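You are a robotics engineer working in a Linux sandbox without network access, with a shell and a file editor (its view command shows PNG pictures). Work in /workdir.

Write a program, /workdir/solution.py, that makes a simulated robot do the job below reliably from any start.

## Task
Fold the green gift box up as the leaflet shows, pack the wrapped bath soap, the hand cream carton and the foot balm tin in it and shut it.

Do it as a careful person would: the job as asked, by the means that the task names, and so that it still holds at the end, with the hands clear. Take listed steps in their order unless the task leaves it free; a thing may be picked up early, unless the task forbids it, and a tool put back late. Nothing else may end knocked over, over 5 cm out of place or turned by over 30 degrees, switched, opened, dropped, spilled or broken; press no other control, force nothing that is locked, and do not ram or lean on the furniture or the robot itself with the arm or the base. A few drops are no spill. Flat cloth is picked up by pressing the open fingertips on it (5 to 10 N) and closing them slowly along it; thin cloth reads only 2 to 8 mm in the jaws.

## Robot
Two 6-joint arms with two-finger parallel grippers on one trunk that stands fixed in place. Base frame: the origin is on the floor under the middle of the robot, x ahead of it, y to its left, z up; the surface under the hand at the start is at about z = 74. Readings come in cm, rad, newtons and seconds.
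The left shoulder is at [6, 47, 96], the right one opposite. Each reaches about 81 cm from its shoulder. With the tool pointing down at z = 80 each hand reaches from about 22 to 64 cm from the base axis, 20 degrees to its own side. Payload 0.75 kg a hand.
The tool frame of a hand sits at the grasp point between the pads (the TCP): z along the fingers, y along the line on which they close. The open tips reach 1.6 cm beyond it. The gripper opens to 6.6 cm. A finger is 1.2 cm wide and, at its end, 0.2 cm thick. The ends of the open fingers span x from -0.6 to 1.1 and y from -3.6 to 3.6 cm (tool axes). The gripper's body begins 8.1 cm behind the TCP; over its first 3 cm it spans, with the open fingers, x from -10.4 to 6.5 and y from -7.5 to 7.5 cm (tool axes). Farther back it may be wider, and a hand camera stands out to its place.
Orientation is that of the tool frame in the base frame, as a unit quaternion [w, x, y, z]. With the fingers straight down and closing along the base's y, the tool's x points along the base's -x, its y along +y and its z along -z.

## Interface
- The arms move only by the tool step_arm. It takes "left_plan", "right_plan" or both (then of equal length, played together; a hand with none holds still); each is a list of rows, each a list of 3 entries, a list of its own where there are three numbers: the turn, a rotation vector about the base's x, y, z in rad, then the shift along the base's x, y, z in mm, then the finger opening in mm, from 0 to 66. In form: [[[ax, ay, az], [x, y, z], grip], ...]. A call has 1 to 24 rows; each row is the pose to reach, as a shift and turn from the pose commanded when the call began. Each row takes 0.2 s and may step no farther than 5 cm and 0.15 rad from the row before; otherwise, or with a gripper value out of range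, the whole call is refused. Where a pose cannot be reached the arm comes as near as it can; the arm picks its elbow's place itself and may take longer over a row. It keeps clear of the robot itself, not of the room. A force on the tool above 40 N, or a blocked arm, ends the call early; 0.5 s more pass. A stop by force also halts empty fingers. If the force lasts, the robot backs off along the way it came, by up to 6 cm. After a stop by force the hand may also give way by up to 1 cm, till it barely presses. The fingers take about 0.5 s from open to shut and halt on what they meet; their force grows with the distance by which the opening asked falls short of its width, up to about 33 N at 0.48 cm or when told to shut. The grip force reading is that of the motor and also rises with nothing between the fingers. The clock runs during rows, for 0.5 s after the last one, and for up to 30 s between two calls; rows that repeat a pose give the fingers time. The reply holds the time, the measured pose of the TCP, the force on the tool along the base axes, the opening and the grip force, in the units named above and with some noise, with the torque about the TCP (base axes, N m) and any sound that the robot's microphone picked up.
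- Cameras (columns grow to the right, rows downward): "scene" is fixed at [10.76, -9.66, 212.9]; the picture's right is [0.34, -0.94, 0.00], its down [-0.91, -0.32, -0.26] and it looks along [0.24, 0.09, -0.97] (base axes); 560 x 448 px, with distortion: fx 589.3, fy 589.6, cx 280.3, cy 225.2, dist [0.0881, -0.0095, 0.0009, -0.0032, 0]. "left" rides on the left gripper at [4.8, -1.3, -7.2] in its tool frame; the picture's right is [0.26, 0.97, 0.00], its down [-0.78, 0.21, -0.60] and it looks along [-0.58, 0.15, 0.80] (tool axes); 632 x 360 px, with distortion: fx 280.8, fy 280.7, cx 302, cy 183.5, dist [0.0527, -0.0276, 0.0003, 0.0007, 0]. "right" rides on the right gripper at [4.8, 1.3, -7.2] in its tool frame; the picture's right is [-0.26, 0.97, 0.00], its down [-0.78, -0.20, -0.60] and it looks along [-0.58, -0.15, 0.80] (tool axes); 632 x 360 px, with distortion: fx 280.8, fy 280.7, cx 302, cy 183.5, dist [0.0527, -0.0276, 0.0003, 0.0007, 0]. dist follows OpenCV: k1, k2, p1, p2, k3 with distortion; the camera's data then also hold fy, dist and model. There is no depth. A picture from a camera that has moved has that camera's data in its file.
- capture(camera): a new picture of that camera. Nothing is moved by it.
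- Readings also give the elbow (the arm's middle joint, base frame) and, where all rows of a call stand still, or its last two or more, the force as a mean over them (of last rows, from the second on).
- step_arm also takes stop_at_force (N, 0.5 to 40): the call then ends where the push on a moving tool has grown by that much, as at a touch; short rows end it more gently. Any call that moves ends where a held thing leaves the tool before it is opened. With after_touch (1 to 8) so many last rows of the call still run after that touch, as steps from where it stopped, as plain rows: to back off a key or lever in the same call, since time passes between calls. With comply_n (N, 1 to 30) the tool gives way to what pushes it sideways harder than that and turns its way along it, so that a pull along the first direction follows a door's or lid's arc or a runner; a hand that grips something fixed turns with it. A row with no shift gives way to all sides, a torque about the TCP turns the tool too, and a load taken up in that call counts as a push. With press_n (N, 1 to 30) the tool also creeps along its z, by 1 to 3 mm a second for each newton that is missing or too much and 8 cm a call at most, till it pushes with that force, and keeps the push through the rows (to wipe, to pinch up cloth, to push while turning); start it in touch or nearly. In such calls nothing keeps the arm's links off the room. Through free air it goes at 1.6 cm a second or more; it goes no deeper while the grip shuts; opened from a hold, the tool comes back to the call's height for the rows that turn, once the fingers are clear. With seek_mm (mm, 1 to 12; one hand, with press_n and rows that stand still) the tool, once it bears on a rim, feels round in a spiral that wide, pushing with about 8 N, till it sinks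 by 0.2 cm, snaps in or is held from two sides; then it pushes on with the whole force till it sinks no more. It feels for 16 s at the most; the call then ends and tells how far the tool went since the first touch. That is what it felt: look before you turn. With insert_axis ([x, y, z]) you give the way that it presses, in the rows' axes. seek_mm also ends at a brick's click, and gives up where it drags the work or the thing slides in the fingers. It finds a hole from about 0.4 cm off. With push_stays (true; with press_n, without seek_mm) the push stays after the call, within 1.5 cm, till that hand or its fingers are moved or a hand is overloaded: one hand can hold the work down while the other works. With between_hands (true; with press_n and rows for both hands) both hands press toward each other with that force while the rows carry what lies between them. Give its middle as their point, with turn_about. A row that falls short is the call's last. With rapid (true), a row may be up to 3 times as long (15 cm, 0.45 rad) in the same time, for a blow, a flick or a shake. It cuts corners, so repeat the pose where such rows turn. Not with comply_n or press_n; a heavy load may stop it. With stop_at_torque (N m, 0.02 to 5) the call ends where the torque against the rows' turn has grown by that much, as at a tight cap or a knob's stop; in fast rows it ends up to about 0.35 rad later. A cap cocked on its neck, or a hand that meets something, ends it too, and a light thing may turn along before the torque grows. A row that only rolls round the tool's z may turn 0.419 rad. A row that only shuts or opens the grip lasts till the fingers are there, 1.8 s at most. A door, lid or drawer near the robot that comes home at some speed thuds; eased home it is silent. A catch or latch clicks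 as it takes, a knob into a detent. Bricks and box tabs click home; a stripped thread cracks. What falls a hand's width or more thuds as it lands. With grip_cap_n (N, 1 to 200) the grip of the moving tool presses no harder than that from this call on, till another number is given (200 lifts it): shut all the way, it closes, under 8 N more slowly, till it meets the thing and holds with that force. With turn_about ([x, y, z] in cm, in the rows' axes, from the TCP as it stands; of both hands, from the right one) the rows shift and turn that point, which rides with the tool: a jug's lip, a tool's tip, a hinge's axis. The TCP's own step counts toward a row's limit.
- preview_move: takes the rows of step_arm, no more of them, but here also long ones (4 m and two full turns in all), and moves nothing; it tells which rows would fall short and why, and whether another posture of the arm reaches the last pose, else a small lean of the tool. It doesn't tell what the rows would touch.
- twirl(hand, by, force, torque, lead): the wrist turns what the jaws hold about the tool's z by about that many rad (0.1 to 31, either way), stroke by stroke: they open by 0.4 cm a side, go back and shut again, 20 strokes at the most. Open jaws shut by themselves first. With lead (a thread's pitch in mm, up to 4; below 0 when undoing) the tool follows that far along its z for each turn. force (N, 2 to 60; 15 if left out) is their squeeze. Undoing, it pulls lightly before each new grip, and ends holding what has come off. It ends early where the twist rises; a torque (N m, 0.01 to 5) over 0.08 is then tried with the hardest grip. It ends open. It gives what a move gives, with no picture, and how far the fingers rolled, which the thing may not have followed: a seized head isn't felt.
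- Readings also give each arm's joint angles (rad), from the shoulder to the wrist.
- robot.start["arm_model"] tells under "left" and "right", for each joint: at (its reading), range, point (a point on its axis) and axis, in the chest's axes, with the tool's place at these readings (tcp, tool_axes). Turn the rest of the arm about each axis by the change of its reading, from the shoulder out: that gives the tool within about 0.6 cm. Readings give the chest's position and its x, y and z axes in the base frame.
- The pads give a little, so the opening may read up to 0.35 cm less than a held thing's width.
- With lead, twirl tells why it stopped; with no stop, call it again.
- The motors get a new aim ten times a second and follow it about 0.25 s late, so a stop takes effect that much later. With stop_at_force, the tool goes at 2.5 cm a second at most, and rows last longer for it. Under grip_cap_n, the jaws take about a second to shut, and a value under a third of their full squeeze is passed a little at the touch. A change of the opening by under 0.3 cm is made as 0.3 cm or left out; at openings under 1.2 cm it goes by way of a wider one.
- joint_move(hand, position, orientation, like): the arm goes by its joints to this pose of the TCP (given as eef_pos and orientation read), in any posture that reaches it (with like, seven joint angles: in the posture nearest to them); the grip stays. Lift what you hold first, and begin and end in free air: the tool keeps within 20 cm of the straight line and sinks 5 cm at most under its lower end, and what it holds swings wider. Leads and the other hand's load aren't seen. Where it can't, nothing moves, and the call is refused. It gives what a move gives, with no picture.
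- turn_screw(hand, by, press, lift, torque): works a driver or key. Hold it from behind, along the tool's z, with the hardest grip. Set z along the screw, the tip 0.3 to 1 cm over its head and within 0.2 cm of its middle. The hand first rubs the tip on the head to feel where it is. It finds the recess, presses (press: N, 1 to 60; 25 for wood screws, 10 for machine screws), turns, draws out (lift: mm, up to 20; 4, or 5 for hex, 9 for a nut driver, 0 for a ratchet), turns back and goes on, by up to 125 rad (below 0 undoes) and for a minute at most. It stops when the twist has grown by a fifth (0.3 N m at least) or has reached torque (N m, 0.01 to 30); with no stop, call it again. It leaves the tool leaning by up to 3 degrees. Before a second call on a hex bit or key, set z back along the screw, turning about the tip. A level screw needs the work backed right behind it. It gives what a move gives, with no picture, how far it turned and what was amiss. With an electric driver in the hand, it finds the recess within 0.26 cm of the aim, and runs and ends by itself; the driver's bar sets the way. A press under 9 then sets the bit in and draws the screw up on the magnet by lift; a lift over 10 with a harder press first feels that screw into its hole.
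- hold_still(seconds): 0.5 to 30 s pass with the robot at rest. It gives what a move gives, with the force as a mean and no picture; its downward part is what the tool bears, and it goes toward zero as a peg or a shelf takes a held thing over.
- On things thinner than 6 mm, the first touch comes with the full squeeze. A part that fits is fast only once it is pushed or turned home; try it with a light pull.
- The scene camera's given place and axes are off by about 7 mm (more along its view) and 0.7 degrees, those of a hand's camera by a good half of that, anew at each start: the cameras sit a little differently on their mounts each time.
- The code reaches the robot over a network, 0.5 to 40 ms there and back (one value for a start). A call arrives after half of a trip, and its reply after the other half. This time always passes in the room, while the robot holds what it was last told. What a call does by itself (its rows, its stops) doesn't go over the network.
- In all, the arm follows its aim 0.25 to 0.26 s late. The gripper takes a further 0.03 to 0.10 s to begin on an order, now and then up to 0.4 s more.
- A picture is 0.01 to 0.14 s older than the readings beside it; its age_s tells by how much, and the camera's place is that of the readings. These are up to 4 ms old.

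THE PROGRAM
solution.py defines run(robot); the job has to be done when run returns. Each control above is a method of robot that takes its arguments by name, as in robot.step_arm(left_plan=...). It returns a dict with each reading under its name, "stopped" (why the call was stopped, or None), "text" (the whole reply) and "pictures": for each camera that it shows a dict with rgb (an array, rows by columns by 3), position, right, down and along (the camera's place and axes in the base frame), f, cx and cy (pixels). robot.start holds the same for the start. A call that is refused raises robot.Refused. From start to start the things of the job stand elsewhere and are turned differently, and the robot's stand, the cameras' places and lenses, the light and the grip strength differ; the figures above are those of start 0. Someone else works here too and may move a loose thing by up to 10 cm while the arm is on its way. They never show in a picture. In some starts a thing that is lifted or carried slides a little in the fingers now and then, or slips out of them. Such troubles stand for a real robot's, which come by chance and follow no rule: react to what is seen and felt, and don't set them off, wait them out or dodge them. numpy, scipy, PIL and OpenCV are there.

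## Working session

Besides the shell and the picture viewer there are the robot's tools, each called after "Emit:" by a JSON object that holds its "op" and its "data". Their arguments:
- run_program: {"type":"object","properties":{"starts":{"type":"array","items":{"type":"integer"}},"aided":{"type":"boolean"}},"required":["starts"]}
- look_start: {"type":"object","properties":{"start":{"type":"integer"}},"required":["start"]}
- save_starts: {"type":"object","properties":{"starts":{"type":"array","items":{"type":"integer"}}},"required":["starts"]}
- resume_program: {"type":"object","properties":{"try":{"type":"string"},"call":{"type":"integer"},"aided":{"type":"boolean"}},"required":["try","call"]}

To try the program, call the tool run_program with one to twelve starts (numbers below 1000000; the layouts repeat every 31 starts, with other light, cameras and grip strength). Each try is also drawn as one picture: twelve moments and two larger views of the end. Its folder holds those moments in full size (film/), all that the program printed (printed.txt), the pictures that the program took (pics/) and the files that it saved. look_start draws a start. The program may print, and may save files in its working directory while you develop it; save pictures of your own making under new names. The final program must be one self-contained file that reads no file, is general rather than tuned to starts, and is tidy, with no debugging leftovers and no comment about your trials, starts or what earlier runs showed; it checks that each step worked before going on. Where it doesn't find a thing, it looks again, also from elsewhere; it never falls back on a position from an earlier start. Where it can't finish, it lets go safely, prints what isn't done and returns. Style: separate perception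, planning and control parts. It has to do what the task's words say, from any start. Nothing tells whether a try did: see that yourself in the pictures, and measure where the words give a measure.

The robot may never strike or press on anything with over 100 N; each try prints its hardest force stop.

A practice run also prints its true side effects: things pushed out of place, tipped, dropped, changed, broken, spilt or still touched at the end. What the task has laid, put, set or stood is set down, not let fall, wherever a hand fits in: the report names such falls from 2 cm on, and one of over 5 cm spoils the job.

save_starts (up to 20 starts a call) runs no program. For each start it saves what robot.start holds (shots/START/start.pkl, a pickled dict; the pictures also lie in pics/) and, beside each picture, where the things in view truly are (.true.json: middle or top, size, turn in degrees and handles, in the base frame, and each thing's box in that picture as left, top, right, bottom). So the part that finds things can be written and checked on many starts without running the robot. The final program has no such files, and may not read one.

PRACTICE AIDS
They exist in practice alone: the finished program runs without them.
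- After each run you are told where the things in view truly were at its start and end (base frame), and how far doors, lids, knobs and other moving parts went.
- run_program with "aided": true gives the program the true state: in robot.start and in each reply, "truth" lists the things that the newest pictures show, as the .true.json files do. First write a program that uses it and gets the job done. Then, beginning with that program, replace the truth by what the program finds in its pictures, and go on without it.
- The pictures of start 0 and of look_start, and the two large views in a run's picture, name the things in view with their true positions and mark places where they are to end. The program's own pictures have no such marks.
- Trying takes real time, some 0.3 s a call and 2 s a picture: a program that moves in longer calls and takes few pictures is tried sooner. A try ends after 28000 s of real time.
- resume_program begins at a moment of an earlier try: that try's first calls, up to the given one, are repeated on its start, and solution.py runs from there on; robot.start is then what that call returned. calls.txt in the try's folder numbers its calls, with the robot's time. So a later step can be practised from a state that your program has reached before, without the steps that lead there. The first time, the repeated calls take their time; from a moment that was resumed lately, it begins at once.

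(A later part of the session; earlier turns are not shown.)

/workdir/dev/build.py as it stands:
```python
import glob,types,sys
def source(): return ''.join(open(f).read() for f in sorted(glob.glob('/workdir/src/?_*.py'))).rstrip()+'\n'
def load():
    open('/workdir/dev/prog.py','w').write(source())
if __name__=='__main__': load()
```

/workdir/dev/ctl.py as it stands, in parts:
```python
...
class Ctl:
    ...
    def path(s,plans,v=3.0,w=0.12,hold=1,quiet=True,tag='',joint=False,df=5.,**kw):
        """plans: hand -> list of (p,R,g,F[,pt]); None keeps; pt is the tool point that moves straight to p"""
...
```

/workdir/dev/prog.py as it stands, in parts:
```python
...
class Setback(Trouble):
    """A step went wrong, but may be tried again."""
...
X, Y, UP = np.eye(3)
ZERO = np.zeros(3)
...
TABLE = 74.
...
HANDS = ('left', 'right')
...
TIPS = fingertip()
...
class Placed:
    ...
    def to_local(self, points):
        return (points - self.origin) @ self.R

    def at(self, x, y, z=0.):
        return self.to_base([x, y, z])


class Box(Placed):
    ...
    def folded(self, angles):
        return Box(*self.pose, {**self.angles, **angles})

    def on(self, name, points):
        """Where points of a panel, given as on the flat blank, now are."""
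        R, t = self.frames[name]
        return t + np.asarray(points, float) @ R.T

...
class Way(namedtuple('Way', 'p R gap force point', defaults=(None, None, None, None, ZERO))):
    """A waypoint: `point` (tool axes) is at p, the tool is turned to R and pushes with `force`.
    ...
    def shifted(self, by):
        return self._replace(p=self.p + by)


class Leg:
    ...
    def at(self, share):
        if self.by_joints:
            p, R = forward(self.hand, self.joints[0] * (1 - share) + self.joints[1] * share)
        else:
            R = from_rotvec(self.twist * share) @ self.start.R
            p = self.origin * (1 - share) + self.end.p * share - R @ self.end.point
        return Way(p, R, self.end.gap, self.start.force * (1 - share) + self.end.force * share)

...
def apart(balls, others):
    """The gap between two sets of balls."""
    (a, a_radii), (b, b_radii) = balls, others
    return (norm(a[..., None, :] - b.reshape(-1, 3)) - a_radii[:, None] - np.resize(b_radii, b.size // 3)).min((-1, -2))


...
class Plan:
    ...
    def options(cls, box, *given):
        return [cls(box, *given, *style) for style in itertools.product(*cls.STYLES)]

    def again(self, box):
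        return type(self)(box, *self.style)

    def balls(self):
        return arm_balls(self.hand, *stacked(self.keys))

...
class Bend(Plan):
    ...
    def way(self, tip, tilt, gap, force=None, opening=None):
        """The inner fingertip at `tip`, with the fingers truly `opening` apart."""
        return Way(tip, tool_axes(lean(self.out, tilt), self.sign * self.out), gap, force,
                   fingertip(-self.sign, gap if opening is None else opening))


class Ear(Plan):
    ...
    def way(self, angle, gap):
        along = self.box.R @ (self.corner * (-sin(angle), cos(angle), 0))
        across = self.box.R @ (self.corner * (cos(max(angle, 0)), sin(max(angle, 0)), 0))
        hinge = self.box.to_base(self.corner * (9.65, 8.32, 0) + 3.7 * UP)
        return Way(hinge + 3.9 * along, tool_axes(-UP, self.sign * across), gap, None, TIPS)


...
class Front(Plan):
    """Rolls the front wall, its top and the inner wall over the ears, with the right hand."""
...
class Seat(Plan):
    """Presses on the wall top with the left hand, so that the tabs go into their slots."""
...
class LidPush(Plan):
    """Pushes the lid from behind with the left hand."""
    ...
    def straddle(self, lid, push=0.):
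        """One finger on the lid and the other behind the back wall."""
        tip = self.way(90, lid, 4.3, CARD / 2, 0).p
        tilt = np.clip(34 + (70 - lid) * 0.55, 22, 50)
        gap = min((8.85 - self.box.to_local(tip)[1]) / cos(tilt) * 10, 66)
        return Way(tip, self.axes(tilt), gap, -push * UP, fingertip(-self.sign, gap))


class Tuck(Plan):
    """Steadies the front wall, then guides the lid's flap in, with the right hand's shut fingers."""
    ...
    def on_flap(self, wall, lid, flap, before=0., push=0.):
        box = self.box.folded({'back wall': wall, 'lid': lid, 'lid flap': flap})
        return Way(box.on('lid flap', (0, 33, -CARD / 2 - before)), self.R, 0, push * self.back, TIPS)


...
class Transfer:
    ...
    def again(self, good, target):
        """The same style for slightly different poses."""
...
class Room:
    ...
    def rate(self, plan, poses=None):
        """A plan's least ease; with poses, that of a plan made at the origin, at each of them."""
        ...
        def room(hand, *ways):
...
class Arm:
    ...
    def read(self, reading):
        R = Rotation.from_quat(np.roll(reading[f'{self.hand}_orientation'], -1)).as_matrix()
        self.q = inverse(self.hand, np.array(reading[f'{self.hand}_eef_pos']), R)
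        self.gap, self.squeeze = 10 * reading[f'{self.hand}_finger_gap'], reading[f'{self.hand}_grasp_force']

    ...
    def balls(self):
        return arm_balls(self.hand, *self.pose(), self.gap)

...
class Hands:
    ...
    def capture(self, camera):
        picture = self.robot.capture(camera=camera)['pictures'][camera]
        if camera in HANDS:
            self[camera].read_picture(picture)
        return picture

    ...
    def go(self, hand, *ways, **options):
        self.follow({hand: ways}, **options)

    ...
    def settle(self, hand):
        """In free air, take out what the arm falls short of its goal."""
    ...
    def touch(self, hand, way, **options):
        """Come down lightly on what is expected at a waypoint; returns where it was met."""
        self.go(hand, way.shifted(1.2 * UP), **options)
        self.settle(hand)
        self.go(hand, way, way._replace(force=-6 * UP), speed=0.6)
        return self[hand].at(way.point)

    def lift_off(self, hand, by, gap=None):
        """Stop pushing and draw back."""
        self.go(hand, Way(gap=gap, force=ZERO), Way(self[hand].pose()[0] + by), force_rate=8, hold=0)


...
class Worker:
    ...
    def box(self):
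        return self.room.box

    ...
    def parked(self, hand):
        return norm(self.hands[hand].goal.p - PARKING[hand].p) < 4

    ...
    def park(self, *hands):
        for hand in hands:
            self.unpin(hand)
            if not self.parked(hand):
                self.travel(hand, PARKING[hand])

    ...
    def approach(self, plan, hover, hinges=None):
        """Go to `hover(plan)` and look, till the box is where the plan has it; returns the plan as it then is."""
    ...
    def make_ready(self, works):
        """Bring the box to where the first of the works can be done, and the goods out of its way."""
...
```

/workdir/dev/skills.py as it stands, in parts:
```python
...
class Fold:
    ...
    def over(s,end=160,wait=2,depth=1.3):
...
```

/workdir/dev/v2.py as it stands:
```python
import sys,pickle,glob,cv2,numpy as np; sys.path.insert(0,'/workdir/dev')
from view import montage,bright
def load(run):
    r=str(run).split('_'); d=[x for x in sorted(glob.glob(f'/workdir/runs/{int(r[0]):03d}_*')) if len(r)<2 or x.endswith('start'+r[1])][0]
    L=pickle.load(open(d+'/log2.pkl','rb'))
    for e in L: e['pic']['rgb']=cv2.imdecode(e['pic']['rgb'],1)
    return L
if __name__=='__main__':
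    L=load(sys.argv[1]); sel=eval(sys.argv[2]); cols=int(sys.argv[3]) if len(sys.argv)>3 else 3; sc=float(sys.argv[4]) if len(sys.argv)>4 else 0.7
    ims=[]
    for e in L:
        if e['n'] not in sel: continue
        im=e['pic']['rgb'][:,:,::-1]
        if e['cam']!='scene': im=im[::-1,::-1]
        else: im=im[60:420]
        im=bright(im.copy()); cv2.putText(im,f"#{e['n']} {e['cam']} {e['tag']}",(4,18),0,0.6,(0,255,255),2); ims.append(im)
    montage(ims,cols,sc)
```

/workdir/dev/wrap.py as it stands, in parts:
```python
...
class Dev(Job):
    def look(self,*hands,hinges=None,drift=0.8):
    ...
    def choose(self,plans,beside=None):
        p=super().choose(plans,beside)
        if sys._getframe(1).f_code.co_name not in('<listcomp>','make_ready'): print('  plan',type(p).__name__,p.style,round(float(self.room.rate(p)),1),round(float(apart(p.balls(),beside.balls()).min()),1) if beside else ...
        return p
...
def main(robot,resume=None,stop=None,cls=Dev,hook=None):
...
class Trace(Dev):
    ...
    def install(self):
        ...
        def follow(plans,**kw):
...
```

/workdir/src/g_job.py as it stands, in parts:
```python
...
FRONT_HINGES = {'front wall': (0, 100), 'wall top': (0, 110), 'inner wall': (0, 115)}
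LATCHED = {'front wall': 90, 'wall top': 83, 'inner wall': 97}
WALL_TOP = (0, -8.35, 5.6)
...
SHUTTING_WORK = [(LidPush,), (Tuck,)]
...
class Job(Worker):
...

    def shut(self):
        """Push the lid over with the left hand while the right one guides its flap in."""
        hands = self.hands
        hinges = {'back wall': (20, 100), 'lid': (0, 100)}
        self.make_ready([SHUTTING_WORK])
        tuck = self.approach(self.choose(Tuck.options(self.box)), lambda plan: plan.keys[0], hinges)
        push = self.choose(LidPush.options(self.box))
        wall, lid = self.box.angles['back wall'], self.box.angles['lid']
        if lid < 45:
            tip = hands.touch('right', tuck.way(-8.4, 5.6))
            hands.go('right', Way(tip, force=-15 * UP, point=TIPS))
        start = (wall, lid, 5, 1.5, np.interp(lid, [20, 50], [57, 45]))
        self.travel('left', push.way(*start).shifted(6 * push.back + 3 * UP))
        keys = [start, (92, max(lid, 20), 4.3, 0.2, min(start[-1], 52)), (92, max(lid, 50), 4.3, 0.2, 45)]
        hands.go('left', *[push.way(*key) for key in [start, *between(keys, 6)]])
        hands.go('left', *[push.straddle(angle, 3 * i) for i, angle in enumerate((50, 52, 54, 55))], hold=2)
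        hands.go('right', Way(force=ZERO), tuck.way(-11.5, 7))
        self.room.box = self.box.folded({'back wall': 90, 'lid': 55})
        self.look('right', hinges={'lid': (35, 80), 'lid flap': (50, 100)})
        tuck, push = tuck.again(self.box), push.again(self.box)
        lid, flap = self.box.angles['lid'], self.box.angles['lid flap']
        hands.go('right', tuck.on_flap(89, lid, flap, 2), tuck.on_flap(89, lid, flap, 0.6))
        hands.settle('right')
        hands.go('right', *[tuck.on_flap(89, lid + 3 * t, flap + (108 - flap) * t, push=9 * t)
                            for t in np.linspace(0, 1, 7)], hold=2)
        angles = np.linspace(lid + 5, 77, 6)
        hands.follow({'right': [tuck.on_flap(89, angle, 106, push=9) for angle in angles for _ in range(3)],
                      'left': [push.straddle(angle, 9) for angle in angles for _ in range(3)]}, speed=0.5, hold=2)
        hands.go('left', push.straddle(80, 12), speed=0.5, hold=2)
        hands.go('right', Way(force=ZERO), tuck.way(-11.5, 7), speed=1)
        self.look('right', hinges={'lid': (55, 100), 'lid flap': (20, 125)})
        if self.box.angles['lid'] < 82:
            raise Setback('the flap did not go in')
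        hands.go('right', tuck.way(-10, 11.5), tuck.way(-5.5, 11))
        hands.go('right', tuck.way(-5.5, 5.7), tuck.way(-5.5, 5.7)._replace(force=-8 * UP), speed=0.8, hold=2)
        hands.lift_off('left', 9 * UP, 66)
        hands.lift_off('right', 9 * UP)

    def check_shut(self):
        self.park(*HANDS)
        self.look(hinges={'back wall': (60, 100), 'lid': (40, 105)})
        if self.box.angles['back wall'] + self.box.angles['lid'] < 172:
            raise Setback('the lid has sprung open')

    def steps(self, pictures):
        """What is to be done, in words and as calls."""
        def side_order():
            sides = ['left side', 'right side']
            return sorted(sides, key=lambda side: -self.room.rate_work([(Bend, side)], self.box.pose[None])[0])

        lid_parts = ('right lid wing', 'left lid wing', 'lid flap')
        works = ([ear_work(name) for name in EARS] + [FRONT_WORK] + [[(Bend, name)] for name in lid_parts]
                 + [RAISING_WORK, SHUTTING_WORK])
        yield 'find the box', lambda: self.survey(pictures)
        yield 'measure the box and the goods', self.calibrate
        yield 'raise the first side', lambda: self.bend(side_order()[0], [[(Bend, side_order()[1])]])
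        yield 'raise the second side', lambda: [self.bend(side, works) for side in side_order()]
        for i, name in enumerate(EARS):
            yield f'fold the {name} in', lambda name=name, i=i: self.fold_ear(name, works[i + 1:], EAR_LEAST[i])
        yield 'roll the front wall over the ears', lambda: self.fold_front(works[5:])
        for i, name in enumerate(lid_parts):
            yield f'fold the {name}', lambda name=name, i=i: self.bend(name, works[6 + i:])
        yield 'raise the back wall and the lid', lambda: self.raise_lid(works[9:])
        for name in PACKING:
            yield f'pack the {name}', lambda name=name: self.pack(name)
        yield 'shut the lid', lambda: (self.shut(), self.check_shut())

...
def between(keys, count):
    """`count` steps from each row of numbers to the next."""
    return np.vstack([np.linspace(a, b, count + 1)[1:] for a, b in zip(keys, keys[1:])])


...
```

```bash
cd /workdir; python3 - <<'E'
import re
s=open('src/g_job.py').read()
a=s.index('    def shut(self):'); b=s.index('    def check_shut(self):')
s=s[:a]+'''    def shut(self):
        self.make_ready([SHUTTING_WORK])
        tuck = self.approach(self.choose(Tuck.options(self.box)), lambda plan: plan.keys[0], LID_HINGES)
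        if self.box.angles['back wall'] + self.box.angles['lid'] < 155:
            self.tuck_flap(tuck, self.swing_lid(tuck))
        self.press_lid(tuck.again(self.box))
        self.park(*HANDS)
        self.look(hinges={'back wall': (40, 100), 'lid': (30, 105)})
        if self.box.angles['back wall'] + self.box.angles['lid'] < 172:
            raise Setback('the lid has sprung open')

    def swing_lid(self, tuck):
        """While the right hand steadies the box, get the left one under the lid and bring it half way over."""
        hands = self.hands
        tip = hands.touch('right', tuck.way(-8.4, 5.6))
        hands.go('right', Way(tip, force=-15 * UP, point=TIPS))
        push = self.approach(self.choose(LidPush.options(self.box)), lambda plan: plan.keys[0], LID_HINGES)
        wall, lid = self.box.angles['back wall'], self.box.angles['lid']
        if self.box.on('lid', (0, 30.28, 0))[2] < TABLE + 5:
            raise Setback('the lid lies too low')
        keys = [(wall, lid, 13, 2.6, 55), (50, max(lid, 10), 12, 0.2, 57), (70, max(lid, 12), 8, 0.2, 57),
                (85, max(lid, 15), 5, 0.2, 57), (92, max(lid, 20), 4.3, 0.2, 52), (92, max(lid, 50), 4.3, 0.2, 45)]
        if wall + lid > 55:
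            keys[:3] = [(wall, lid, 8, 2, 55)]
        start = push.way(*keys[0])
        hands.go('left', start.shifted(6.5 * push.back + 3.5 * UP), start, speed=2)
        hands.go('left', *[push.way(*key) for key in between(keys, 7)])
        hands.go('left', *[push.straddle(angle, 3 * i) for i, angle in enumerate((50, 52, 54, 55))], hold=2)
        hands.go('right', Way(force=ZERO), tuck.way(-11.5, 7))
        self.room.box = self.box.folded({'back wall': 90, 'lid': 55})
        self.look('right', hinges={'lid': (35, 80), 'lid flap': (50, 100)})
        return push.again(self.box)

    def tuck_flap(self, tuck, push):
        """Bend the flap in with the right hand while the left one lowers the lid."""
        hands, tuck = self.hands, tuck.again(self.box)
        lid, flap = self.box.angles['lid'], self.box.angles['lid flap']
        hands.go('right', tuck.on_flap(89, lid, flap, 2), tuck.on_flap(89, lid, flap, 0.6))
        hands.settle('right')
        hands.go('right', *[tuck.on_flap(89, lid + 3 * t, flap + (108 - flap) * t, push=9 * t)
                            for t in np.linspace(0, 1, 7)], hold=2)
        angles = np.linspace(lid + 5, 77, 6)
        hands.follow({'right': [tuck.on_flap(89, angle, 106, push=9) for angle in angles for _ in range(3)],
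                      'left': [push.straddle(angle, 9) for angle in angles for _ in range(3)]}, speed=0.5, hold=2)
        hands.go('left', push.straddle(80, 12), speed=0.5, hold=2)
        hands.go('right', Way(force=ZERO), tuck.way(-11.5, 7), speed=1)
        self.look('right', hinges={'lid': (55, 100), 'lid flap': (20, 125)})
        if self.box.angles['lid'] < 82:
            raise Setback('the flap did not go in')

    def press_lid(self, tuck):
        hands = self.hands
        hands.go('right', tuck.way(-10, 11.5), tuck.way(-5.5, 11))
        hands.go('right', tuck.way(-5.5, 5.7), tuck.way(-5.5, 5.7)._replace(force=-8 * UP), speed=0.8, hold=2)
        if not self.parked('left'):
            hands.lift_off('left', 9 * UP, 66)
        hands.lift_off('right', 9 * UP)

'''+s[s.index('    def steps(self'):]
s=s.replace("lambda: (self.shut(), self.check_shut())","self.shut")
s=s.replace("LATCHED = {","LID_HINGES = {'back wall': (0, 100), 'lid': (-5, 100)}\nLATCHED = {")
open('src/g_job.py','w').write(s)
E
python3 dev/build.py
cat > solution.py <<'E'
import sys; sys.path.insert(0,'/workdir/dev')
from wrap import *
class T(Trace):
    who=('swing_lid','tuck_flap','press_lid'); cam='right'; show=('back wall','lid','lid flap','left lid wing','right lid wing')
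    def persist(self,step): self.install(); return step()
def run(robot): main(robot,resume=(77,16),cls=T)
E
```

```text
(no output)
```

Emit:
{"op": "resume_program", "data": {"try": "077_start26", "call": 697, "aided": true}}

```text
start 26: the program ran to its end; ended at 1255 s after 46 calls; force stops 0; side effects: none; picture: runs/079_start26/film.png
truly, at the start (base frame, cm): green gift box middle [43.5, 16.5, 74.1], turned 0.0 degrees; wrapped bath soap middle [48.9, -17.0, 75.1], turned -152.0 degrees; green gift box inside top [43.5, 16.7, 74.3], turned 0.0 degrees; hand cream carton middle [35.0, -32.4, 75.1], turned 73.0 degrees; foot balm tin middle [38.2, -21.6, 75.1], turned 2.0 degrees; green gift box left front ear middle [31.2, 5.3, 74.1], turned to -0.0 degrees (shut 90.0, open 0.0); green gift box left side middle [31.2, 16.6, 74.1], turned to 0.0 degrees (shut 90.0, open 0.0); green gift box front wall middle [43.5, 5.2, 74.1], turned to -0.0 degrees (shut 90.0, open 0.0); green gift box wall top middle [43.4, 2.2, 74.1], turned to -0.0 degrees (shut 90.0, open 0.0); green gift box inner wall middle [43.4, -0.8, 74.1], turned to -0.0 degrees (shut 90.0, open 0.0); green gift box left back ear middle [31.3, 27.9, 74.1], turned to 0.0 degrees (shut 90.0, open 0.0); green gift box back wall middle [43.6, 27.8, 74.1], turned to -0.0 degrees (shut 90.0, open 0.0); green gift box right front ear middle [55.8, 5.1, 74.1], turned to -0.0 degrees (shut 90.0, open 0.0); green gift box right side middle [55.9, 16.4, 74.1], turned to 0.0 degrees (shut 90.0, open 0.0); green gift box right back ear middle [55.9, 27.7, 74.1], turned to 0.0 degrees (shut 90.0, open 0.0); green gift box left lid wing middle [32.5, 39.1, 74.1], turned to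 0.0 degrees (shut 90.0, open 0.0)
truly, at the end (base frame, cm): green gift box middle [36.3, 6.3, 74.1], turned -4.0 degrees; wrapped bath soap middle [37.9, 3.8, 75.4], turned 86.0 degrees; green gift box inside top [36.3, 6.5, 74.3], turned -4.0 degrees; foot balm tin middle [38.8, 10.5, 75.4], turned -88.0 degrees; green gift box back wall middle [36.9, 15.0, 76.8], turned to 89.8 degrees (shut 90.0, open 0.0); green gift box right back ear middle [43.6, 14.1, 76.8], turned to 89.6 degrees (shut 90.0, open 0.0); green gift box lid middle [36.3, 6.8, 79.1], turned to 92.5 degrees (shut 90.0, open 0.0); green gift box left lid wing middle [27.1, 7.3, 77.0], turned to 90.5 degrees (shut 90.0, open 0.0); green gift box left side middle [26.6, 7.1, 76.8], turned to 89.5 degrees (shut 90.0, open 0.0)
truly, parts that move: green gift box left front ear turns from 90 (shut) to 0 (open) degrees: -0 at the start, -0 to -0 on the way, -0 at the end; green gift box left side turns from 90 (shut) to 0 (open) degrees: 0 at the start, 0 to 89.5 on the way, 89.5 at the end; green gift box front wall turns from 90 (shut) to 0 (open) degrees: -0 at the start, -0 to 90.5 on the way, 89.5 at the end; green gift box wall top turns from 90 (shut) to 0 (open) degrees: -0 at the start, -0 to 81.8 on the way, 81.3 at the end; green gift box inner wall turns from 90 (shut) to 0 (open) degrees: -0 at the start, -0 to 118.9 on the way, 97.8 at the end; green gift box left back ear turns from 90 (shut) to 0 (open) degrees: 0 at the start, 0 to 90.1 on the way, 90 at the end; green gift box back wall turns from 90 (shut) to 0 (open) degrees: -0 at the start, -1.4 to 90.5 on the way, 89.8 at the end; green gift box right front ear turns from 90 (shut) to 0 (open) degrees: -0 at the start,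 -0 to 92.5 on the way, 89.6 at the end
== 16 #697 shut the lid [0s] bw=22 fw=90 iw=98 lbe=88 lfe=90 llw=91 ls=89 lf=72 rbe=89 rfe=90 rlw=92 rs=89 wt=81
  plan Tuck (1,) 8.1 
  #700 approach r [36.8  5.8 -6.1] e[ 0.6 -0.4 -1.4] bw=26/22 l=-7/-1 trim[-0.2 -0.1  0. ]0.4 w0.001
      #707 L2006 r +[-0.01 -8.42  5.76] -[-0.01 -8.42  5.76] g0/0/4 F[ 0  0 18] T[36.2   6.3  -4.78] bw=22 l=-1 lf=72 llw=91 rlw=92
  plan LidPush (1,) 13.6 
  #710 approach l [36.8  5.9 -6.2] e[ 0.6 -0.4 -1.4] bw=24/22 l=-5/-1 trim[ 0.1  0.3 -0.1]0.2 w0.000
      #712 L2016 l +[ 0.03 27.    4.09] -[ 0.03 27.    4.09] g0/0/18 F[2 0 2] T[36.2   6.3  -4.75] bw=22 l=-1 lf=72 llw=91 rlw=92
      #715 L2017 l +[0.4  5.94 8.34] -[0.4  5.94 8.34] g0/0/19 F[-2  5  4] T[36.2  6.2 -4.7] bw=90 l=43 lf=72 llw=91 rlw=92
      #717 L2018 l +[-0.11  9.39  4.21] -[-0.19  5.71  7.48] g49/49/1 F[2 0 5] T[36.2   6.2  -4.64] bw=90 l=56 lf=72 llw=91 rlw=92
      #719 L2019 r +[ -0.02 -11.59   6.99] -[ -0.02 -11.59   6.99] g0/0/4 F[ 3  3 -2] T[36.2   6.3  -4.63] bw=90 l=56 lf=72 llw=91 rlw=92
  #721 swing_lid r [37.3  5.8 -4.6] e[ 1.1 -0.5 -0.1] l=57/56 lf=74/72 trim[-0.  -0.1 -0.1]0.1 w0.070
      #723 L2028 r +[-0.1  -7.25 13.47] -[-0.1  -7.25 13.47] g0/0/4 F[-2 -2  1] T[36.2  6.3 -4.6] bw=90 l=57 lf=72 llw=91 rlw=92
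      #725 L2030 r +[-0.27 -5.43 11.71] -[-0.27 -5.43 11.71] g0/0/4 F[-3 -8  2] T[36.2   6.3  -4.58] bw=87 l=64 lf=122 llw=91 rlw=92
      #728 L2033 r +[-0.13 -6.67  6.78] -[-0.13 -6.67  6.78] g0/0/4 F[-1 -7  0] T[36.3   6.3  -4.64] bw=87 l=82 lf=125 llw=91 rlw=91
      #730 L2035 l +[-0.47  9.96  3.74] -[-0.48  5.6   6.05] g49/50/2 F[-6 10 18] T[36.3   6.3  -4.62] bw=87 l=83 lf=124 llw=91 rlw=91
      #732 L2036 r +[ -0.02 -11.41   6.94] -[ -0.02 -11.41   6.94] g0/0/4 F[ 3  3 -2] T[36.3   6.3  -4.56] bw=90 l=92 lf=89 llw=91 rlw=91
  #734 tuck_flap r [36.7  6.  -5.2] e[ 0.4 -0.3 -0.7] l=90/92 lf=76/89 trim[-0.  -0.1  0.1]0.2 w0.003
      #736 L2043 r +[-0.34 -5.4  11.03] -[-0.34 -5.4  11.03] g0/0/4 F[-3 -4  1] T[36.3   6.3  -4.53] bw=90 l=92 lf=88 llw=91 rlw=91
      #738 L2044 r +[-0.27 -5.68  5.19] -[-0.27 -5.68  5.19] g0/0/4 F[1 0 8] T[36.3   6.3  -4.44] bw=90 l=92 lf=88 llw=91 rlw=91
  #743 shut  [36.7  5.9 -5. ] e[ 0.4 -0.4 -0.6] bw=89/90 l=93/92 w0.007
DONE travel err [0.3 0.5 0.6] [-0.   0.1  0. ]
#743 [38s] bw=90 fw=90 iw=98 lbe=90 lfe=90 llw=90 ls=90 l=92 lf=88 rbe=90 rfe=90 rlw=91 rs=90 wt=81
```

View /workdir/runs/079_start26/film.png

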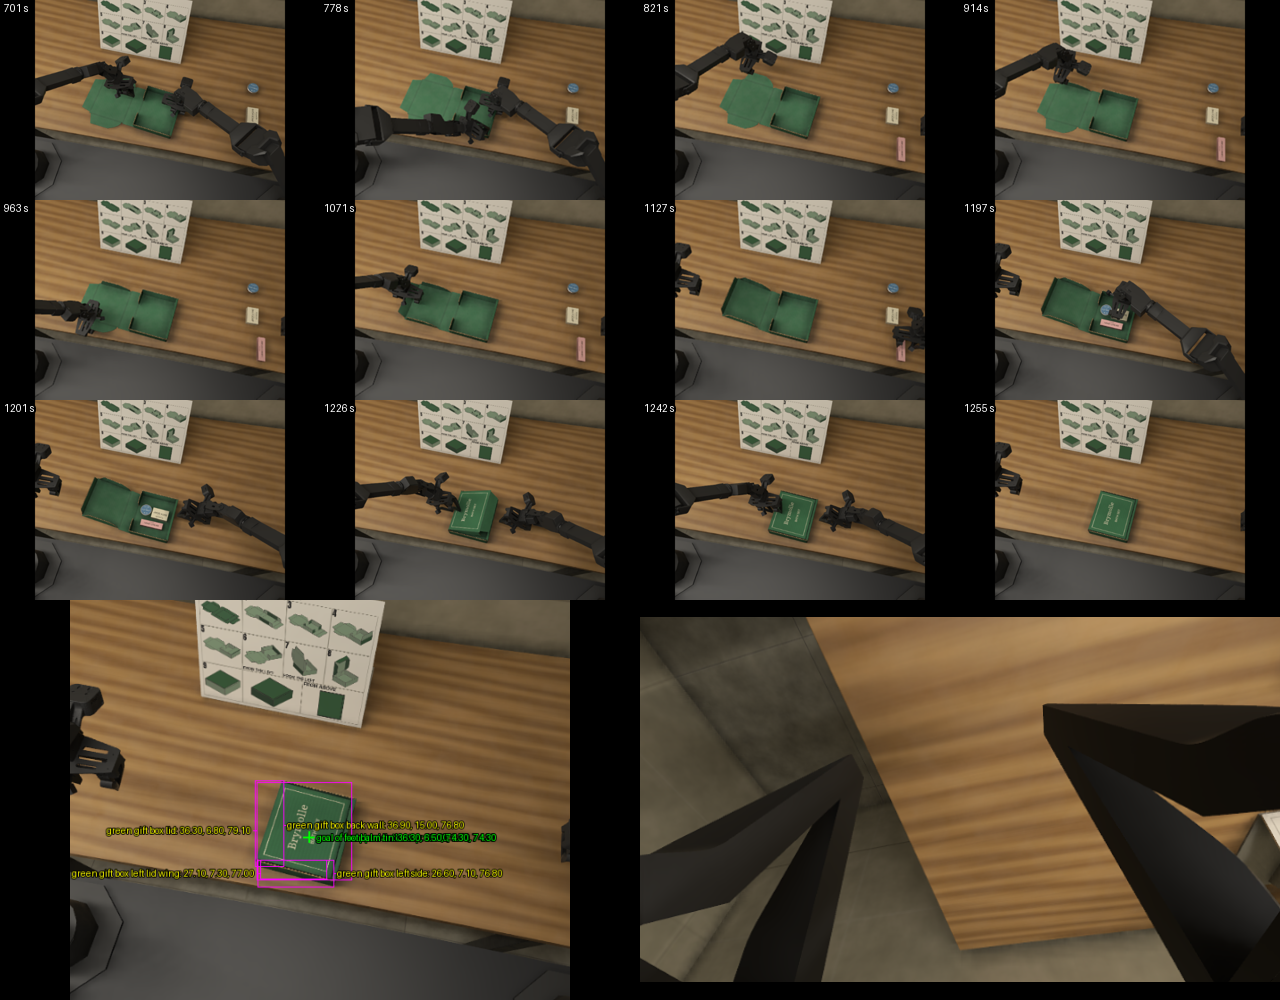

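```bash
cd /workdir; cat > solution.py <<'E'
import sys; sys.path.insert(0,'/workdir/dev')
from wrap import *
def hook(J):
    H=J.hands; S=H.robot
    def st():
        H.capture('left'); T=S.truth; return f"{T['front wall']['now']:.0f}/{T['wall top']['now']:.0f}/{T['inner wall']['now']:.0f} z{T['green gift box']['centre'][2]}"
    plan=Front(J.box,1); plan.keys=[H['right'].goal._replace(gap=30)]
    for o in Seat.options(J.box):
        r=J.room.rate(o); d=apart(o.balls(),plan.balls()).min()
        if r>0 and d>2: print(o.style,round(float(r),1),round(float(d),1),end='; ')
    print(st())
    for style in [(-7.5,30,50,270),(-7.5,30,50,315)]:
        seat=Seat(J.box,*style); seat=J.approach(seat,lambda p:p.keys[0]); o=str(style)
        for dy in (-0.6,-0.3,0,0.25):
            w=seat.way.shifted(dy*J.box.R[:,1])
            tip=H.touch('left',w); H.go('left',Way(tip,force=-28*UP,point=w.point),hold=2)
            o+=f"\n {dy}: {J.box.to_local(H['left'].at(w.point))[1:].round(2).tolist()} F{S.last['left_wrist_force'][2]:.0f} "+st(); H.lift_off('left',2*UP); o+=' '+st()
        print(o); H.lift_off('left',4*UP)
def run(robot): main(robot,resume=(77,408),hook=hook)
E
grep -n "" runs/077_start26/printed.txt | sed -n 45,100p | cut -c1-200
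```

```text
45:  #497 bend l [38.1  5.6 -6.3] e[ 0.6 -0.5 -1.1] rlw=49/53 trim[0.1 0.1 0.2]0.9 w0.002
46:  #508 bend l [37.7  5.8 -6.7] e[ 0.6 -0.5 -1. ] rlw=83/85 trim[ 0.1 -0.   0.2]0.6 w0.000
47:  #520 bend l [37.6  5.9 -6.7] e[ 0.6 -0.5 -1.1] rlw=89/92 trim[ 0.1 -0.1  0.2]1.0 w0.000
48:== 10 #520 fold the left lid wing [216s] fw=90 iw=98 lbe=88 lfe=90 ls=89 rbe=89 rfe=90 rlw=92 rs=89 wt=82
49:  plan Bend ('left lid wing', 'left', 1, 0) 2.9 
50:  #524 approach l [37.6  5.9 -6.8] e[ 0.6 -0.5 -1.2] llw=-7/0 trim[0.1 0.1 0.1]0.2 w0.001
51:  #535 bend l [37.4  6.  -6.8] e[ 0.6 -0.4 -1.2] llw=5/12 trim[0.1 0.1 0.2]0.3 w0.001
52:  #546 bend l [37.5  5.9 -7.1] e[ 0.6 -0.5 -1.2] llw=31/33 trim[0.  0.1 0.2]0.6 w0.000
53:  #558 bend l [37.3  6.  -7. ] e[ 0.6 -0.4 -1.2] llw=79/78 trim[0.  0.1 0.2]0.5 w0.001
54:  #569 bend l [37.1  6.1 -7. ] e[ 0.6 -0.4 -1.3] llw=92/91 trim[0.  0.1 0.2]0.5 w0.000
55:== 11 #569 fold the lid flap [257s] fw=90 iw=98 lbe=88 lfe=90 llw=91 ls=89 rbe=89 rfe=90 rlw=92 rs=89 wt=82
56:  plan Bend ('lid flap', 'left', 1, 0) 11.5 
57:  #572 approach l [37.1  6.1 -6.9] e[ 0.6 -0.4 -1.2] lf=-2/0 trim[-0.1  0.2 -0. ]0.4 w0.001
58:  #584 bend l [37.1  5.8 -6.6] e[ 0.7 -0.5 -1.1] lf=23/23 trim[ 0.   0.1 -0.1]0.1 w0.000
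59:  #596 bend l [37.1  5.7 -6.5] e[ 0.6 -0.5 -1.1] lf=51/51 trim[0.  0.1 0. ]0.2 w0.001
60:  #608 bend l [37.1  5.8 -6.6] e[ 0.7 -0.4 -1.1] lf=77/76 trim[ 0.1  0.  -0. ]0.3 w0.000
61:== 12 #608 raise the back wall and the lid [287s] fw=90 iw=98 lbe=88 lfe=90 llw=91 ls=89 lf=76 rbe=89 rfe=90 rlw=92 rs=89 wt=81
62:  plan LidLift (1, -45) 4.7 
63:  plan Pin ('right', (0, -1, 0.28), 30, 0, 180) 9.6 3.1
64:  #611 approach r [37.1  5.7 -6.6] e[ 0.7 -0.5 -1.1]  trim[ 0.1 -0.   0.1]0.1 w0.009
65:  #618 approach l [37.   5.8 -6.8] e[ 0.6 -0.4 -1.3] bw=1/0 l=-2/-0 trim[ 0.1  0.1 -0. ]0.3 w0.000
66:      #624 L1973 l +[-0.57 15.01 22.15] -[-0.57 14.8  21.95] g3/0/12 F[-3  4 -7] T[36.2  6.3 -4.5] bw=64 l=8 lf=57
67:      #626 L1974 l +[-0.37 26.72 15.15] -[-0.34 23.34 14.15] g35/35/0 F[ 3 -2  1] T[36.2   6.2  -4.75] bw=22 l=-1 lf=72
68:      #628 L1976 l +[-0.58 25.23 20.81] -[-0.56 21.84 19.83] g35/35/0 F[ 0  1 -2] T[36.2   6.2  -4.79] bw=22 l=-1 lf=72
69:  plan LidPush (1,) 13.5 
70:  #631 approach l [36.8  5.9 -6.1] e[ 0.6 -0.3 -1.4] bw=23/22 l=-2/-1 trim[0.2 0.2 0.1]0.3 w0.000
71:== 13 #632 pack the carton [306s] bw=22 fw=90 iw=98 lbe=88 lfe=90 llw=91 ls=89 lf=72 rbe=89 rfe=90 rlw=92 rs=89 wt=81
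72:  #635 goods carton[ 31.6 -41.8 179.6]e[ 0.9 -0.2 -0.4] z75.1 t0
73:  #645 put r [36.9  5.9 -5.9] e[ 0.7 -0.3 -1.1]  trim[-0.6  0.2  0.1]0.3 w0.001
74:  #655 goods carton[34.2  6.  84.7]e[ 1.2 -0.7 -0.3] z75.4 t0
75:== 14 #655 pack the tin [318s] bw=22 fw=90 iw=98 lbe=88 lfe=90 llw=91 ls=89 lf=72 rbe=89 rfe=90 rlw=92 rs=89 wt=81
76:  #657 goods tin[ 59.7 -37.6 147. ]e[ 0.6 -0.3  0. ] z75.1 t0
77:  #667 put r [37.3  5.9 -5. ] e[ 1.1 -0.3 -0.3]  trim[ 0.2 -0.   0.3]0.8 w0.024
78:  #677 goods tin[ 39.8  10.5 155.7]e[1.  0.1 0. ] z75.4 t0
79:== 15 #677 pack the soap [329s] bw=22 fw=90 iw=98 lbe=88 lfe=90 llw=91 ls=89 lf=72 rbe=89 rfe=90 rlw=92 rs=89 wt=81
80:  #679 goods soap[ 46.1 -37.8 179.6]e[ 0.9 -0.2 -0.4] z75.1 t0
81:  #687 put r [37.1  5.9 -5.4] e[ 0.9 -0.3 -0.6]  trim[0.3 0.  0.1]0.3 w0.015
82:  #697 goods soap[39.   3.  84.9]e[ 1.1 -0.8 -0.1] z75.4 t0
83:== 16 #697 shut the lid [340s] bw=22 fw=90 iw=98 lbe=88 lfe=90 llw=91 ls=89 lf=72 rbe=89 rfe=90 rlw=92 rs=89 wt=81
84:  plan Tuck (1,) 8.1 
85:  #700 approach r [36.9  5.9 -6.2] e[ 0.7 -0.3 -1.5] bw=23/22 l=-4/-1 trim[-0.2  0.  -0.1]0.5 w0.005
86:  plan LidPush (1,) 13.6 
87:      #706 L2000 r +[-0.19 -8.52  5.55] -[-0.19 -8.52  5.55] g0/0/4 F[ 3  3 14] T[36.2  6.3 -4.7] bw=22 l=-1 lf=72
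88:      #709 L2004 l +[-0.16  5.52  8.16] -[-0.16  5.52  8.16] g0/0/18 F[-3  2  1] T[36.6   5.5  -5.98] bw=15 l=4 lf=72
89:      #711 L2005 l +[-0.54  9.51  3.82] -[-0.59  5.81  7.03] g49/49/0 F[0 0 1] T[36.6   5.5  -5.98] bw=15 l=4 lf=72
90:      #713 L2006 r +[ -0.11 -11.45   7.  ] -[ -0.11 -11.45   7.  ] g0/0/4 F[ 3  2 -2] T[36.6   5.5  -6.04] bw=15 l=4 lf=72
91:  #715 shut r [ 36.6   6.4 -10.5] e[ 0.   0.9 -4.4] l=64/4 lf=58/72 trim[ 0.4  1.  -0.5]0.6 w0.183
92:      #717 L2011 r +[-0.33 -8.55 12.15] -[-0.33 -8.55 12.15] g0/0/4 F[-1 -2  2] T[36.6   5.5  -6.04] bw=15 l=4 lf=72
93:      #722 L2013 r +[-0.81 -5.96  9.71] -[-0.81 -5.96  9.71] g0/0/4 F[-3 -3  2] T[36.6   5.5  -6.04] bw=15 l=4 lf=72
94:      #724 L2016 r +[-1.03 -5.92  7.43] -[-1.03 -5.92  7.43] g0/0/4 F[0 0 2] T[36.6   5.5  -6.04] bw=15 l=4 lf=72
95:      #726 L2018 l +[-1.39  9.92  2.36] -[-1.43  5.55  4.57] g49/50/0 F[-4  2  1] T[36.6   5.5  -6.04] bw=15 l=4 lf=72
96:      #728 L2019 r +[ -0.03 -11.72   6.85] -[ -0.03 -11.72   6.85] g0/0/3 F[ 2  3 -3] T[36.6   5.5  -6.04] bw=15 l=4 lf=72
97:  #730 shut r [ 36.7   6.5 -11.5] e[ 0.1  1.  -5.5] l=65/4 lf=53/72 trim[ 0.2  0.9 -0.1]0.6 w0.199
98:Trying again: the flap did not go in.
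99:  plan Tuck (1,) 5.2 
100:  #739 approach r [37.   5.2 -7.9] e[ 0.4 -0.3 -1.9] bw=19/15 l=-5/4 trim[-0.  -0.1  0.1]0.5 w0.005
```

Emit:
{"op": "resume_program", "data": {"try": "077_start26", "call": 408, "aided": true}}

```text
start 26: the program ran to its end; ended at 773 s after 72 calls; force stops 0; side effects: gb box front is still touched; gb box inner is still touched; picture: runs/080_start26/film.png
truly, at the start (base frame, cm): green gift box middle [43.5, 16.5, 74.1], turned 0.0 degrees; wrapped bath soap middle [48.9, -17.0, 75.1], turned -152.0 degrees; green gift box inside top [43.5, 16.7, 74.3], turned 0.0 degrees; hand cream carton middle [35.0, -32.4, 75.1], turned 73.0 degrees; foot balm tin middle [38.2, -21.6, 75.1], turned 2.0 degrees; green gift box left front ear middle [31.2, 5.3, 74.1], turned to -0.0 degrees (shut 90.0, open 0.0); green gift box left side middle [31.2, 16.6, 74.1], turned to 0.0 degrees (shut 90.0, open 0.0); green gift box front wall middle [43.5, 5.2, 74.1], turned to -0.0 degrees (shut 90.0, open 0.0); green gift box wall top middle [43.4, 2.2, 74.1], turned to -0.0 degrees (shut 90.0, open 0.0); green gift box inner wall middle [43.4, -0.8, 74.1], turned to -0.0 degrees (shut 90.0, open 0.0); green gift box left back ear middle [31.3, 27.9, 74.1], turned to 0.0 degrees (shut 90.0, open 0.0); green gift box back wall middle [43.6, 27.8, 74.1], turned to -0.0 degrees (shut 90.0, open 0.0); green gift box right front ear middle [55.8, 5.1, 74.1], turned to -0.0 degrees (shut 90.0, open 0.0); green gift box right side middle [55.9, 16.4, 74.1], turned to 0.0 degrees (shut 90.0, open 0.0); green gift box right back ear middle [55.9, 27.7, 74.1], turned to 0.0 degrees (shut 90.0, open 0.0); green gift box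 left lid wing middle [32.5, 39.1, 74.1], turned to 0.0 degrees (shut 90.0, open 0.0)
truly, at the end (base frame, cm): green gift box middle [38.7, 5.1, 74.5], turned -8.0 degrees; wrapped bath soap middle [45.2, -37.6, 75.1], turned -180.0 degrees; green gift box inside top [38.7, 5.3, 74.7], turned -8.0 degrees; hand cream carton middle [30.7, -41.6, 75.1], turned 0.0 degrees; foot balm tin middle [59.1, -37.3, 75.1], turned -98.0 degrees; green gift box inner wall middle [37.4, -2.8, 77.3], turned to 104.5 degrees (shut 90.0, open 0.0); green gift box front wall middle [37.4, -3.5, 77.1], turned to 89.8 degrees (shut 90.0, open 0.0); green gift box wall top middle [37.3, -3.1, 79.9], turned to 75.8 degrees (shut 90.0, open 0.0); green gift box left front ear middle [30.7, -2.2, 77.0], turned to 89.6 degrees (shut 90.0, open 0.0); green gift box left side middle [29.0, 6.5, 76.9], turned to 88.6 degrees (shut 90.0, open 0.0); green gift box right side middle [48.2, 3.8, 77.5], turned to 88.6 degrees (shut 90.0, open 0.0); green gift box right back ear middle [46.5, 12.5, 77.5], turned to 88.9 degrees (shut 90.0, open 0.0); green gift box back wall middle [40.3, 16.3, 74.6], turned to -0.4 degrees (shut 90.0, open 0.0); green gift box left lid wing middle [30.7, 29.0, 74.2], turned to 0.8 degrees (shut 90.0, open 0.0); green gift box lid middle [41.8, 27.0, 74.6], turned to -0.1 degrees (shut 90.0, open 0.0); green gift box right lid wing middle [53.0, 25.8, 75.0], turned to 0.4 degrees (shut 90.0, open 0.0)
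truly, parts that move: green gift box left front ear turns from 90 (shut) to 0 (open) degrees: -0 at the start, -0 to 89.6 on the way, 89.6 at the end; green gift box left side turns from 90 (shut) to 0 (open) degrees: 0 at the start, 0 to 88.9 on the way, 88.6 at the end; green gift box front wall turns from 90 (shut) to 0 (open) degrees: -0 at the start, -0 to 90 on the way, 89.8 at the end; green gift box wall top turns from 90 (shut) to 0 (open) degrees: -0 at the start, -0 to 76.9 on the way, 75.8 at the end; green gift box inner wall turns from 90 (shut) to 0 (open) degrees: -0 at the start, -0 to 110.6 on the way, 104.5 at the end; green gift box left back ear turns from 90 (shut) to 0 (open) degrees: 0 at the start, 0 to 88.6 on the way, 88.6 at the end; green gift box back wall turns from 90 (shut) to 0 (open) degrees: -0 at the start, -1.6 to 0.6 on the way, -0.4 at the end; green gift box right front ear turns from 90 (shut) to 0 (open) degrees: -0 at the start, -0 to 89.6 on the way, 89.6 at the end
(-7.5, 60, 40, 0) 1.2 4.7; (-7.5, 60, 40, 315) 0.9 4.7; (-7.5, 60, 50, 0) 0.6 5.4; (-7.5, 60, 50, 315) 0.1 5.4; (-7.5, 30, 50, 0) 1.8 4.1; (-7.5, 30, 50, 180) 1.7 4.8; (-7.5, 30, 50, 45) 1.8 3.9; (-7.5, 30, 50, 225) 2.2 3.9; (-7.5, 30, 50, 315) 1.9 4.9; (-7.5, 30, 50, 270) 2.3 4.1; (-7.5, 0, 50, 45) 4.3 2.2; (-7.5, 0, 50, 135) 5.7 2.8; (-7.5, 0, 50, 90) 2.4 3.4; (-6, 60, 40, 0) 2.1 3.3; (-6, 60, 40, 45) 0.3 2.6; (-6, 60, 40, 225) 0.4 3.0; (-6, 60, 40, 315) 2.4 3.3; (-6, 60, 40, 270) 0.1 2.8; (-6, 60, 50, 0) 1.0 4.1; (-6, 60, 50, 315) 1.6 4.0; (-6, 60, 50, 270) 1.5 3.8; (-6, 30, 40, 180) 0.2 2.7; (-6, 30, 40, 315) 0.6 2.5; (-6, 30, 40, 90) 0.0 2.6; (-6, 30, 50, 0) 1.8 2.8; (-6, 30, 50, 180) 2.2 3.6; (-6, 30, 50, 45) 1.7 2.5; (-6, 30, 50, 225) 2.1 2.6; (-6, 30, 50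, 315) 1.8 3.5; (-6, 30, 50, 270) 2.2 2.7; (-6, 0, 50, 135) 7.2 2.3; (-6, 0, 50, 90) 3.9 2.1; 90/70/111 z74.3
  #412 approach l [39.5  4.3 -8.4] e[ 0.7 -0.5 -0.9]  trim[-0.3  0.3 -0.5]1.2 w0.016
(-7.5, 30, 50, 270)
 -0.6: [-8.4, 5.16] F25 90/71/109 z74.3 90/72/108 z74.8
 -0.3: [-8.09, 5.39] F19 90/73/107 z74.8 90/73/107 z74.8
 0: [-7.78, 5.35] F24 90/73/107 z74.8 90/74/107 z74.7
 0.25: [-6.49, 3.76] F21 90/73/107 z74.6 90/74/107 z74.6
  #446 approach l [39.7  4.7 -9.4] e[ 0.9 -0.4 -1. ]  trim[ 0.3  0.5 -0.4]0.8 w0.005
(-7.5, 30, 50, 315)
 -0.6: [-8.41, 5.45] F27 90/75/106 z74.7 90/75/105 z74.7
 -0.3: [-8.11, 5.43] F25 90/76/105 z74.6 90/76/104 z74.6
 0: [-7.87, 5.2] F28 90/77/104 z74.6 90/77/103 z74.6
 0.25: [-6.36, 3.29] F23 90/75/105 z74.5 90/76/105 z74.5
travel err [0.2 0.2 0.2] [-0.1  0.1  0. ]
#480 [44s] fw=90 iw=104 lbe=89 lfe=90 ls=89 rbe=89 rfe=90 rs=89 wt=76
```

```bash
cd /workdir; cat > solution.py <<'E'
import sys; sys.path.insert(0,'/workdir/dev')
from wrap import *
def hook(J):
    H=J.hands; S=H.robot
    def st():
        H.capture('left'); T=S.truth; return f" {T['front wall']['now']:.0f}/{T['wall top']['now']:.0f}/{T['inner wall']['now']:.0f}z{T['green gift box']['centre'][2]-74.1:.1f}"
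    for style in [(-7.5,30,50,270)]:
        seat=Seat(J.box,*style); seat=J.approach(seat,lambda p:p.keys[0]); o=str(style)
        for dy in (-0.75,-0.6,-0.45,-0.3,-0.15,0):
            w=seat.way.shifted(dy*J.box.R[:,1])
            tip=H.touch('left',w); H.go('left',Way(tip,force=-28*UP,point=w.point),hold=2)
            o+=f"\n {dy}: {J.box.to_local(H['left'].at(w.point))[1:].round(2).tolist()} F{S.last['left_wrist_force'][2]:.0f} R{np.round(S.last['right_wrist_force'])}"+st()
            for g in (11,14,0):
                H.go('right',Way(gap=g),hold=3); o+=f" g{H['right'].gap:.0f}/{H['right'].squeeze:.0f}"+st()
            H.lift_off('left',2*UP); o+=' '+st()
            if 'click' in H.heard: break
        print(o); H.lift_off('left',4*UP)
def run(robot): main(robot,resume=(77,408),hook=hook)
E
```

```text
(no output)
```

Emit:
{"op": "resume_program", "data": {"try": "077_start26", "call": 408, "aided": true}}

```text
start 26: the program ran to its end; ended at 717 s after 17 calls; force stops 0; side effects: gb box front is still touched; gb box roll is still touched; gb box inner is still touched; picture: runs/081_start26/film.png
truly, at the start (base frame, cm): green gift box middle [43.5, 16.5, 74.1], turned 0.0 degrees; wrapped bath soap middle [48.9, -17.0, 75.1], turned -152.0 degrees; green gift box inside top [43.5, 16.7, 74.3], turned 0.0 degrees; hand cream carton middle [35.0, -32.4, 75.1], turned 73.0 degrees; foot balm tin middle [38.2, -21.6, 75.1], turned 2.0 degrees; green gift box left front ear middle [31.2, 5.3, 74.1], turned to -0.0 degrees (shut 90.0, open 0.0); green gift box left side middle [31.2, 16.6, 74.1], turned to 0.0 degrees (shut 90.0, open 0.0); green gift box front wall middle [43.5, 5.2, 74.1], turned to -0.0 degrees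 (shut 90.0, open 0.0); green gift box wall top middle [43.4, 2.2, 74.1], turned to -0.0 degrees (shut 90.0, open 0.0); green gift box inner wall middle [43.4, -0.8, 74.1], turned to -0.0 degrees (shut 90.0, open 0.0); green gift box left back ear middle [31.3, 27.9, 74.1], turned to 0.0 degrees (shut 90.0, open 0.0); green gift box back wall middle [43.6, 27.8, 74.1], turned to -0.0 degrees (shut 90.0, open 0.0); green gift box right front ear middle [55.8, 5.1, 74.1], turned to -0.0 degrees (shut 90.0, open 0.0); green gift box right side middle [55.9, 16.4, 74.1], turned to 0.0 degrees (shut 90.0, open 0.0); green gift box right back ear middle [55.9, 27.7, 74.1], turned to 0.0 degrees (shut 90.0, open 0.0); green gift box left lid wing middle [32.5, 39.1, 74.1], turned to 0.0 degrees (shut 90.0, open 0.0)
truly, at the end (base frame, cm): green gift box middle [37.1, 6.8, 76.6], turned -6.0 degrees; wrapped bath soap middle [45.2, -37.6, 75.1], turned -180.0 degrees; green gift box inside top [37.1, 7.0, 76.7], turned -6.0 degrees; foot balm tin middle [59.1, -37.3, 75.1], turned -98.0 degrees; green gift box inner wall middle [36.7, -1.3, 79.1], turned to 100.9 degrees (shut 90.0, open 0.0); green gift box front wall middle [36.6, -1.9, 78.9], turned to 89.7 degrees (shut 90.0, open 0.0); green gift box wall top middle [37.2, -1.7, 81.6], turned to 79.4 degrees (shut 90.0, open 0.0); green gift box left front ear middle [30.1, -0.9, 80.2], turned to 89.6 degrees (shut 90.0, open 0.0); green gift box left side middle [28.1, 7.7, 81.0], turned to 88.8 degrees (shut 90.0, open 0.0); green gift box right side middle [47.1, 5.7, 77.4], turned to 88.8 degrees (shut 90.0, open 0.0); green gift box left back ear middle [31.9, 15.7, 80.7], turned to 88.6 degrees (shut 90.0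, open 0.0); green gift box right back ear middle [45.1, 14.3, 78.3], turned to 89.0 degrees (shut 90.0, open 0.0); green gift box back wall middle [38.3, 18.1, 76.8], turned to -1.6 degrees (shut 90.0, open 0.0); green gift box lid middle [39.4, 28.8, 76.8], turned to -0.6 degrees (shut 90.0, open 0.0); green gift box left lid wing middle [28.4, 30.3, 78.9], turned to 0.2 degrees (shut 90.0, open 0.0); green gift box right lid wing middle [50.4, 28.1, 74.8], turned to 0.4 degrees (shut 90.0, open 0.0)
truly, parts that move: green gift box left front ear turns from 90 (shut) to 0 (open) degrees: -0 at the start, -0 to 89.9 on the way, 89.6 at the end; green gift box left side turns from 90 (shut) to 0 (open) degrees: 0 at the start, 0 to 88.9 on the way, 88.8 at the end; green gift box front wall turns from 90 (shut) to 0 (open) degrees: -0 at the start, -0 to 90.3 on the way, 89.7 at the end; green gift box wall top turns from 90 (shut) to 0 (open) degrees: -0 at the start, -0 to 80.1 on the way, 79.4 at the end; green gift box inner wall turns from 90 (shut) to 0 (open) degrees: -0 at the start, -0 to 110.6 on the way, 100.9 at the end; green gift box left back ear turns from 90 (shut) to 0 (open) degrees: 0 at the start, 0 to 88.6 on the way, 88.6 at the end; green gift box back wall turns from 90 (shut) to 0 (open) degrees: -0 at the start, -1.6 to -0 on the way, -1.6 at the end; green gift box right front ear turns from 90 (shut) to 0 (open) degrees: -0 at the start, -0 to 89.6 on the way, 89.6 at the end
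  #411 approach l [39.6  4.3 -8.2] e[ 0.8 -0.5 -0.7]  trim[-0.2  0.4 -0.4]1.3 w0.015
    !417 ['heard: click, click']
(-7.5, 30, 50, 270)
 -0.75: [-8.37, 5.3] F24 R[ 1.  2. -3.] 90/74/106z0.1 g12/0 90/80/100z0.1 g14/0 90/80/100z0.1 g9/25 90/80/100z0.1  90/80/100z0.8
travel err [0.1 0.1 0.1] [-0.1  0.1 -0. ]
#425 [10s] bw=-2 fw=90 iw=101 lbe=89 lfe=90 ls=89 rbe=89 rfe=90 rs=89 wt=80
```

```bash
cd /workdir; ls runs/081_start26/film | tail -3; tail -16 runs/081_start26/calls.txt | cut -c1-200; python3 dev/v2.py 81 "[411,416,418,422,424]" 3 0.7
```

```text
09_705s.png
10_717s.png
11_717s.png
410 704.6 s capture
411 704.6 s capture
412 705.9 s step_arm
413 706.9 s step_arm
414 708.4 s step_arm
415 710.3 s step_arm
416 710.3 s capture
417 711.7 s step_arm
418 711.7 s capture
419 713.0 s step_arm
420 713.0 s capture
421 714.6 s step_arm
422 714.6 s capture
423 716.3 s step_arm
424 716.3 s capture
425 717.5 s step_arm
```

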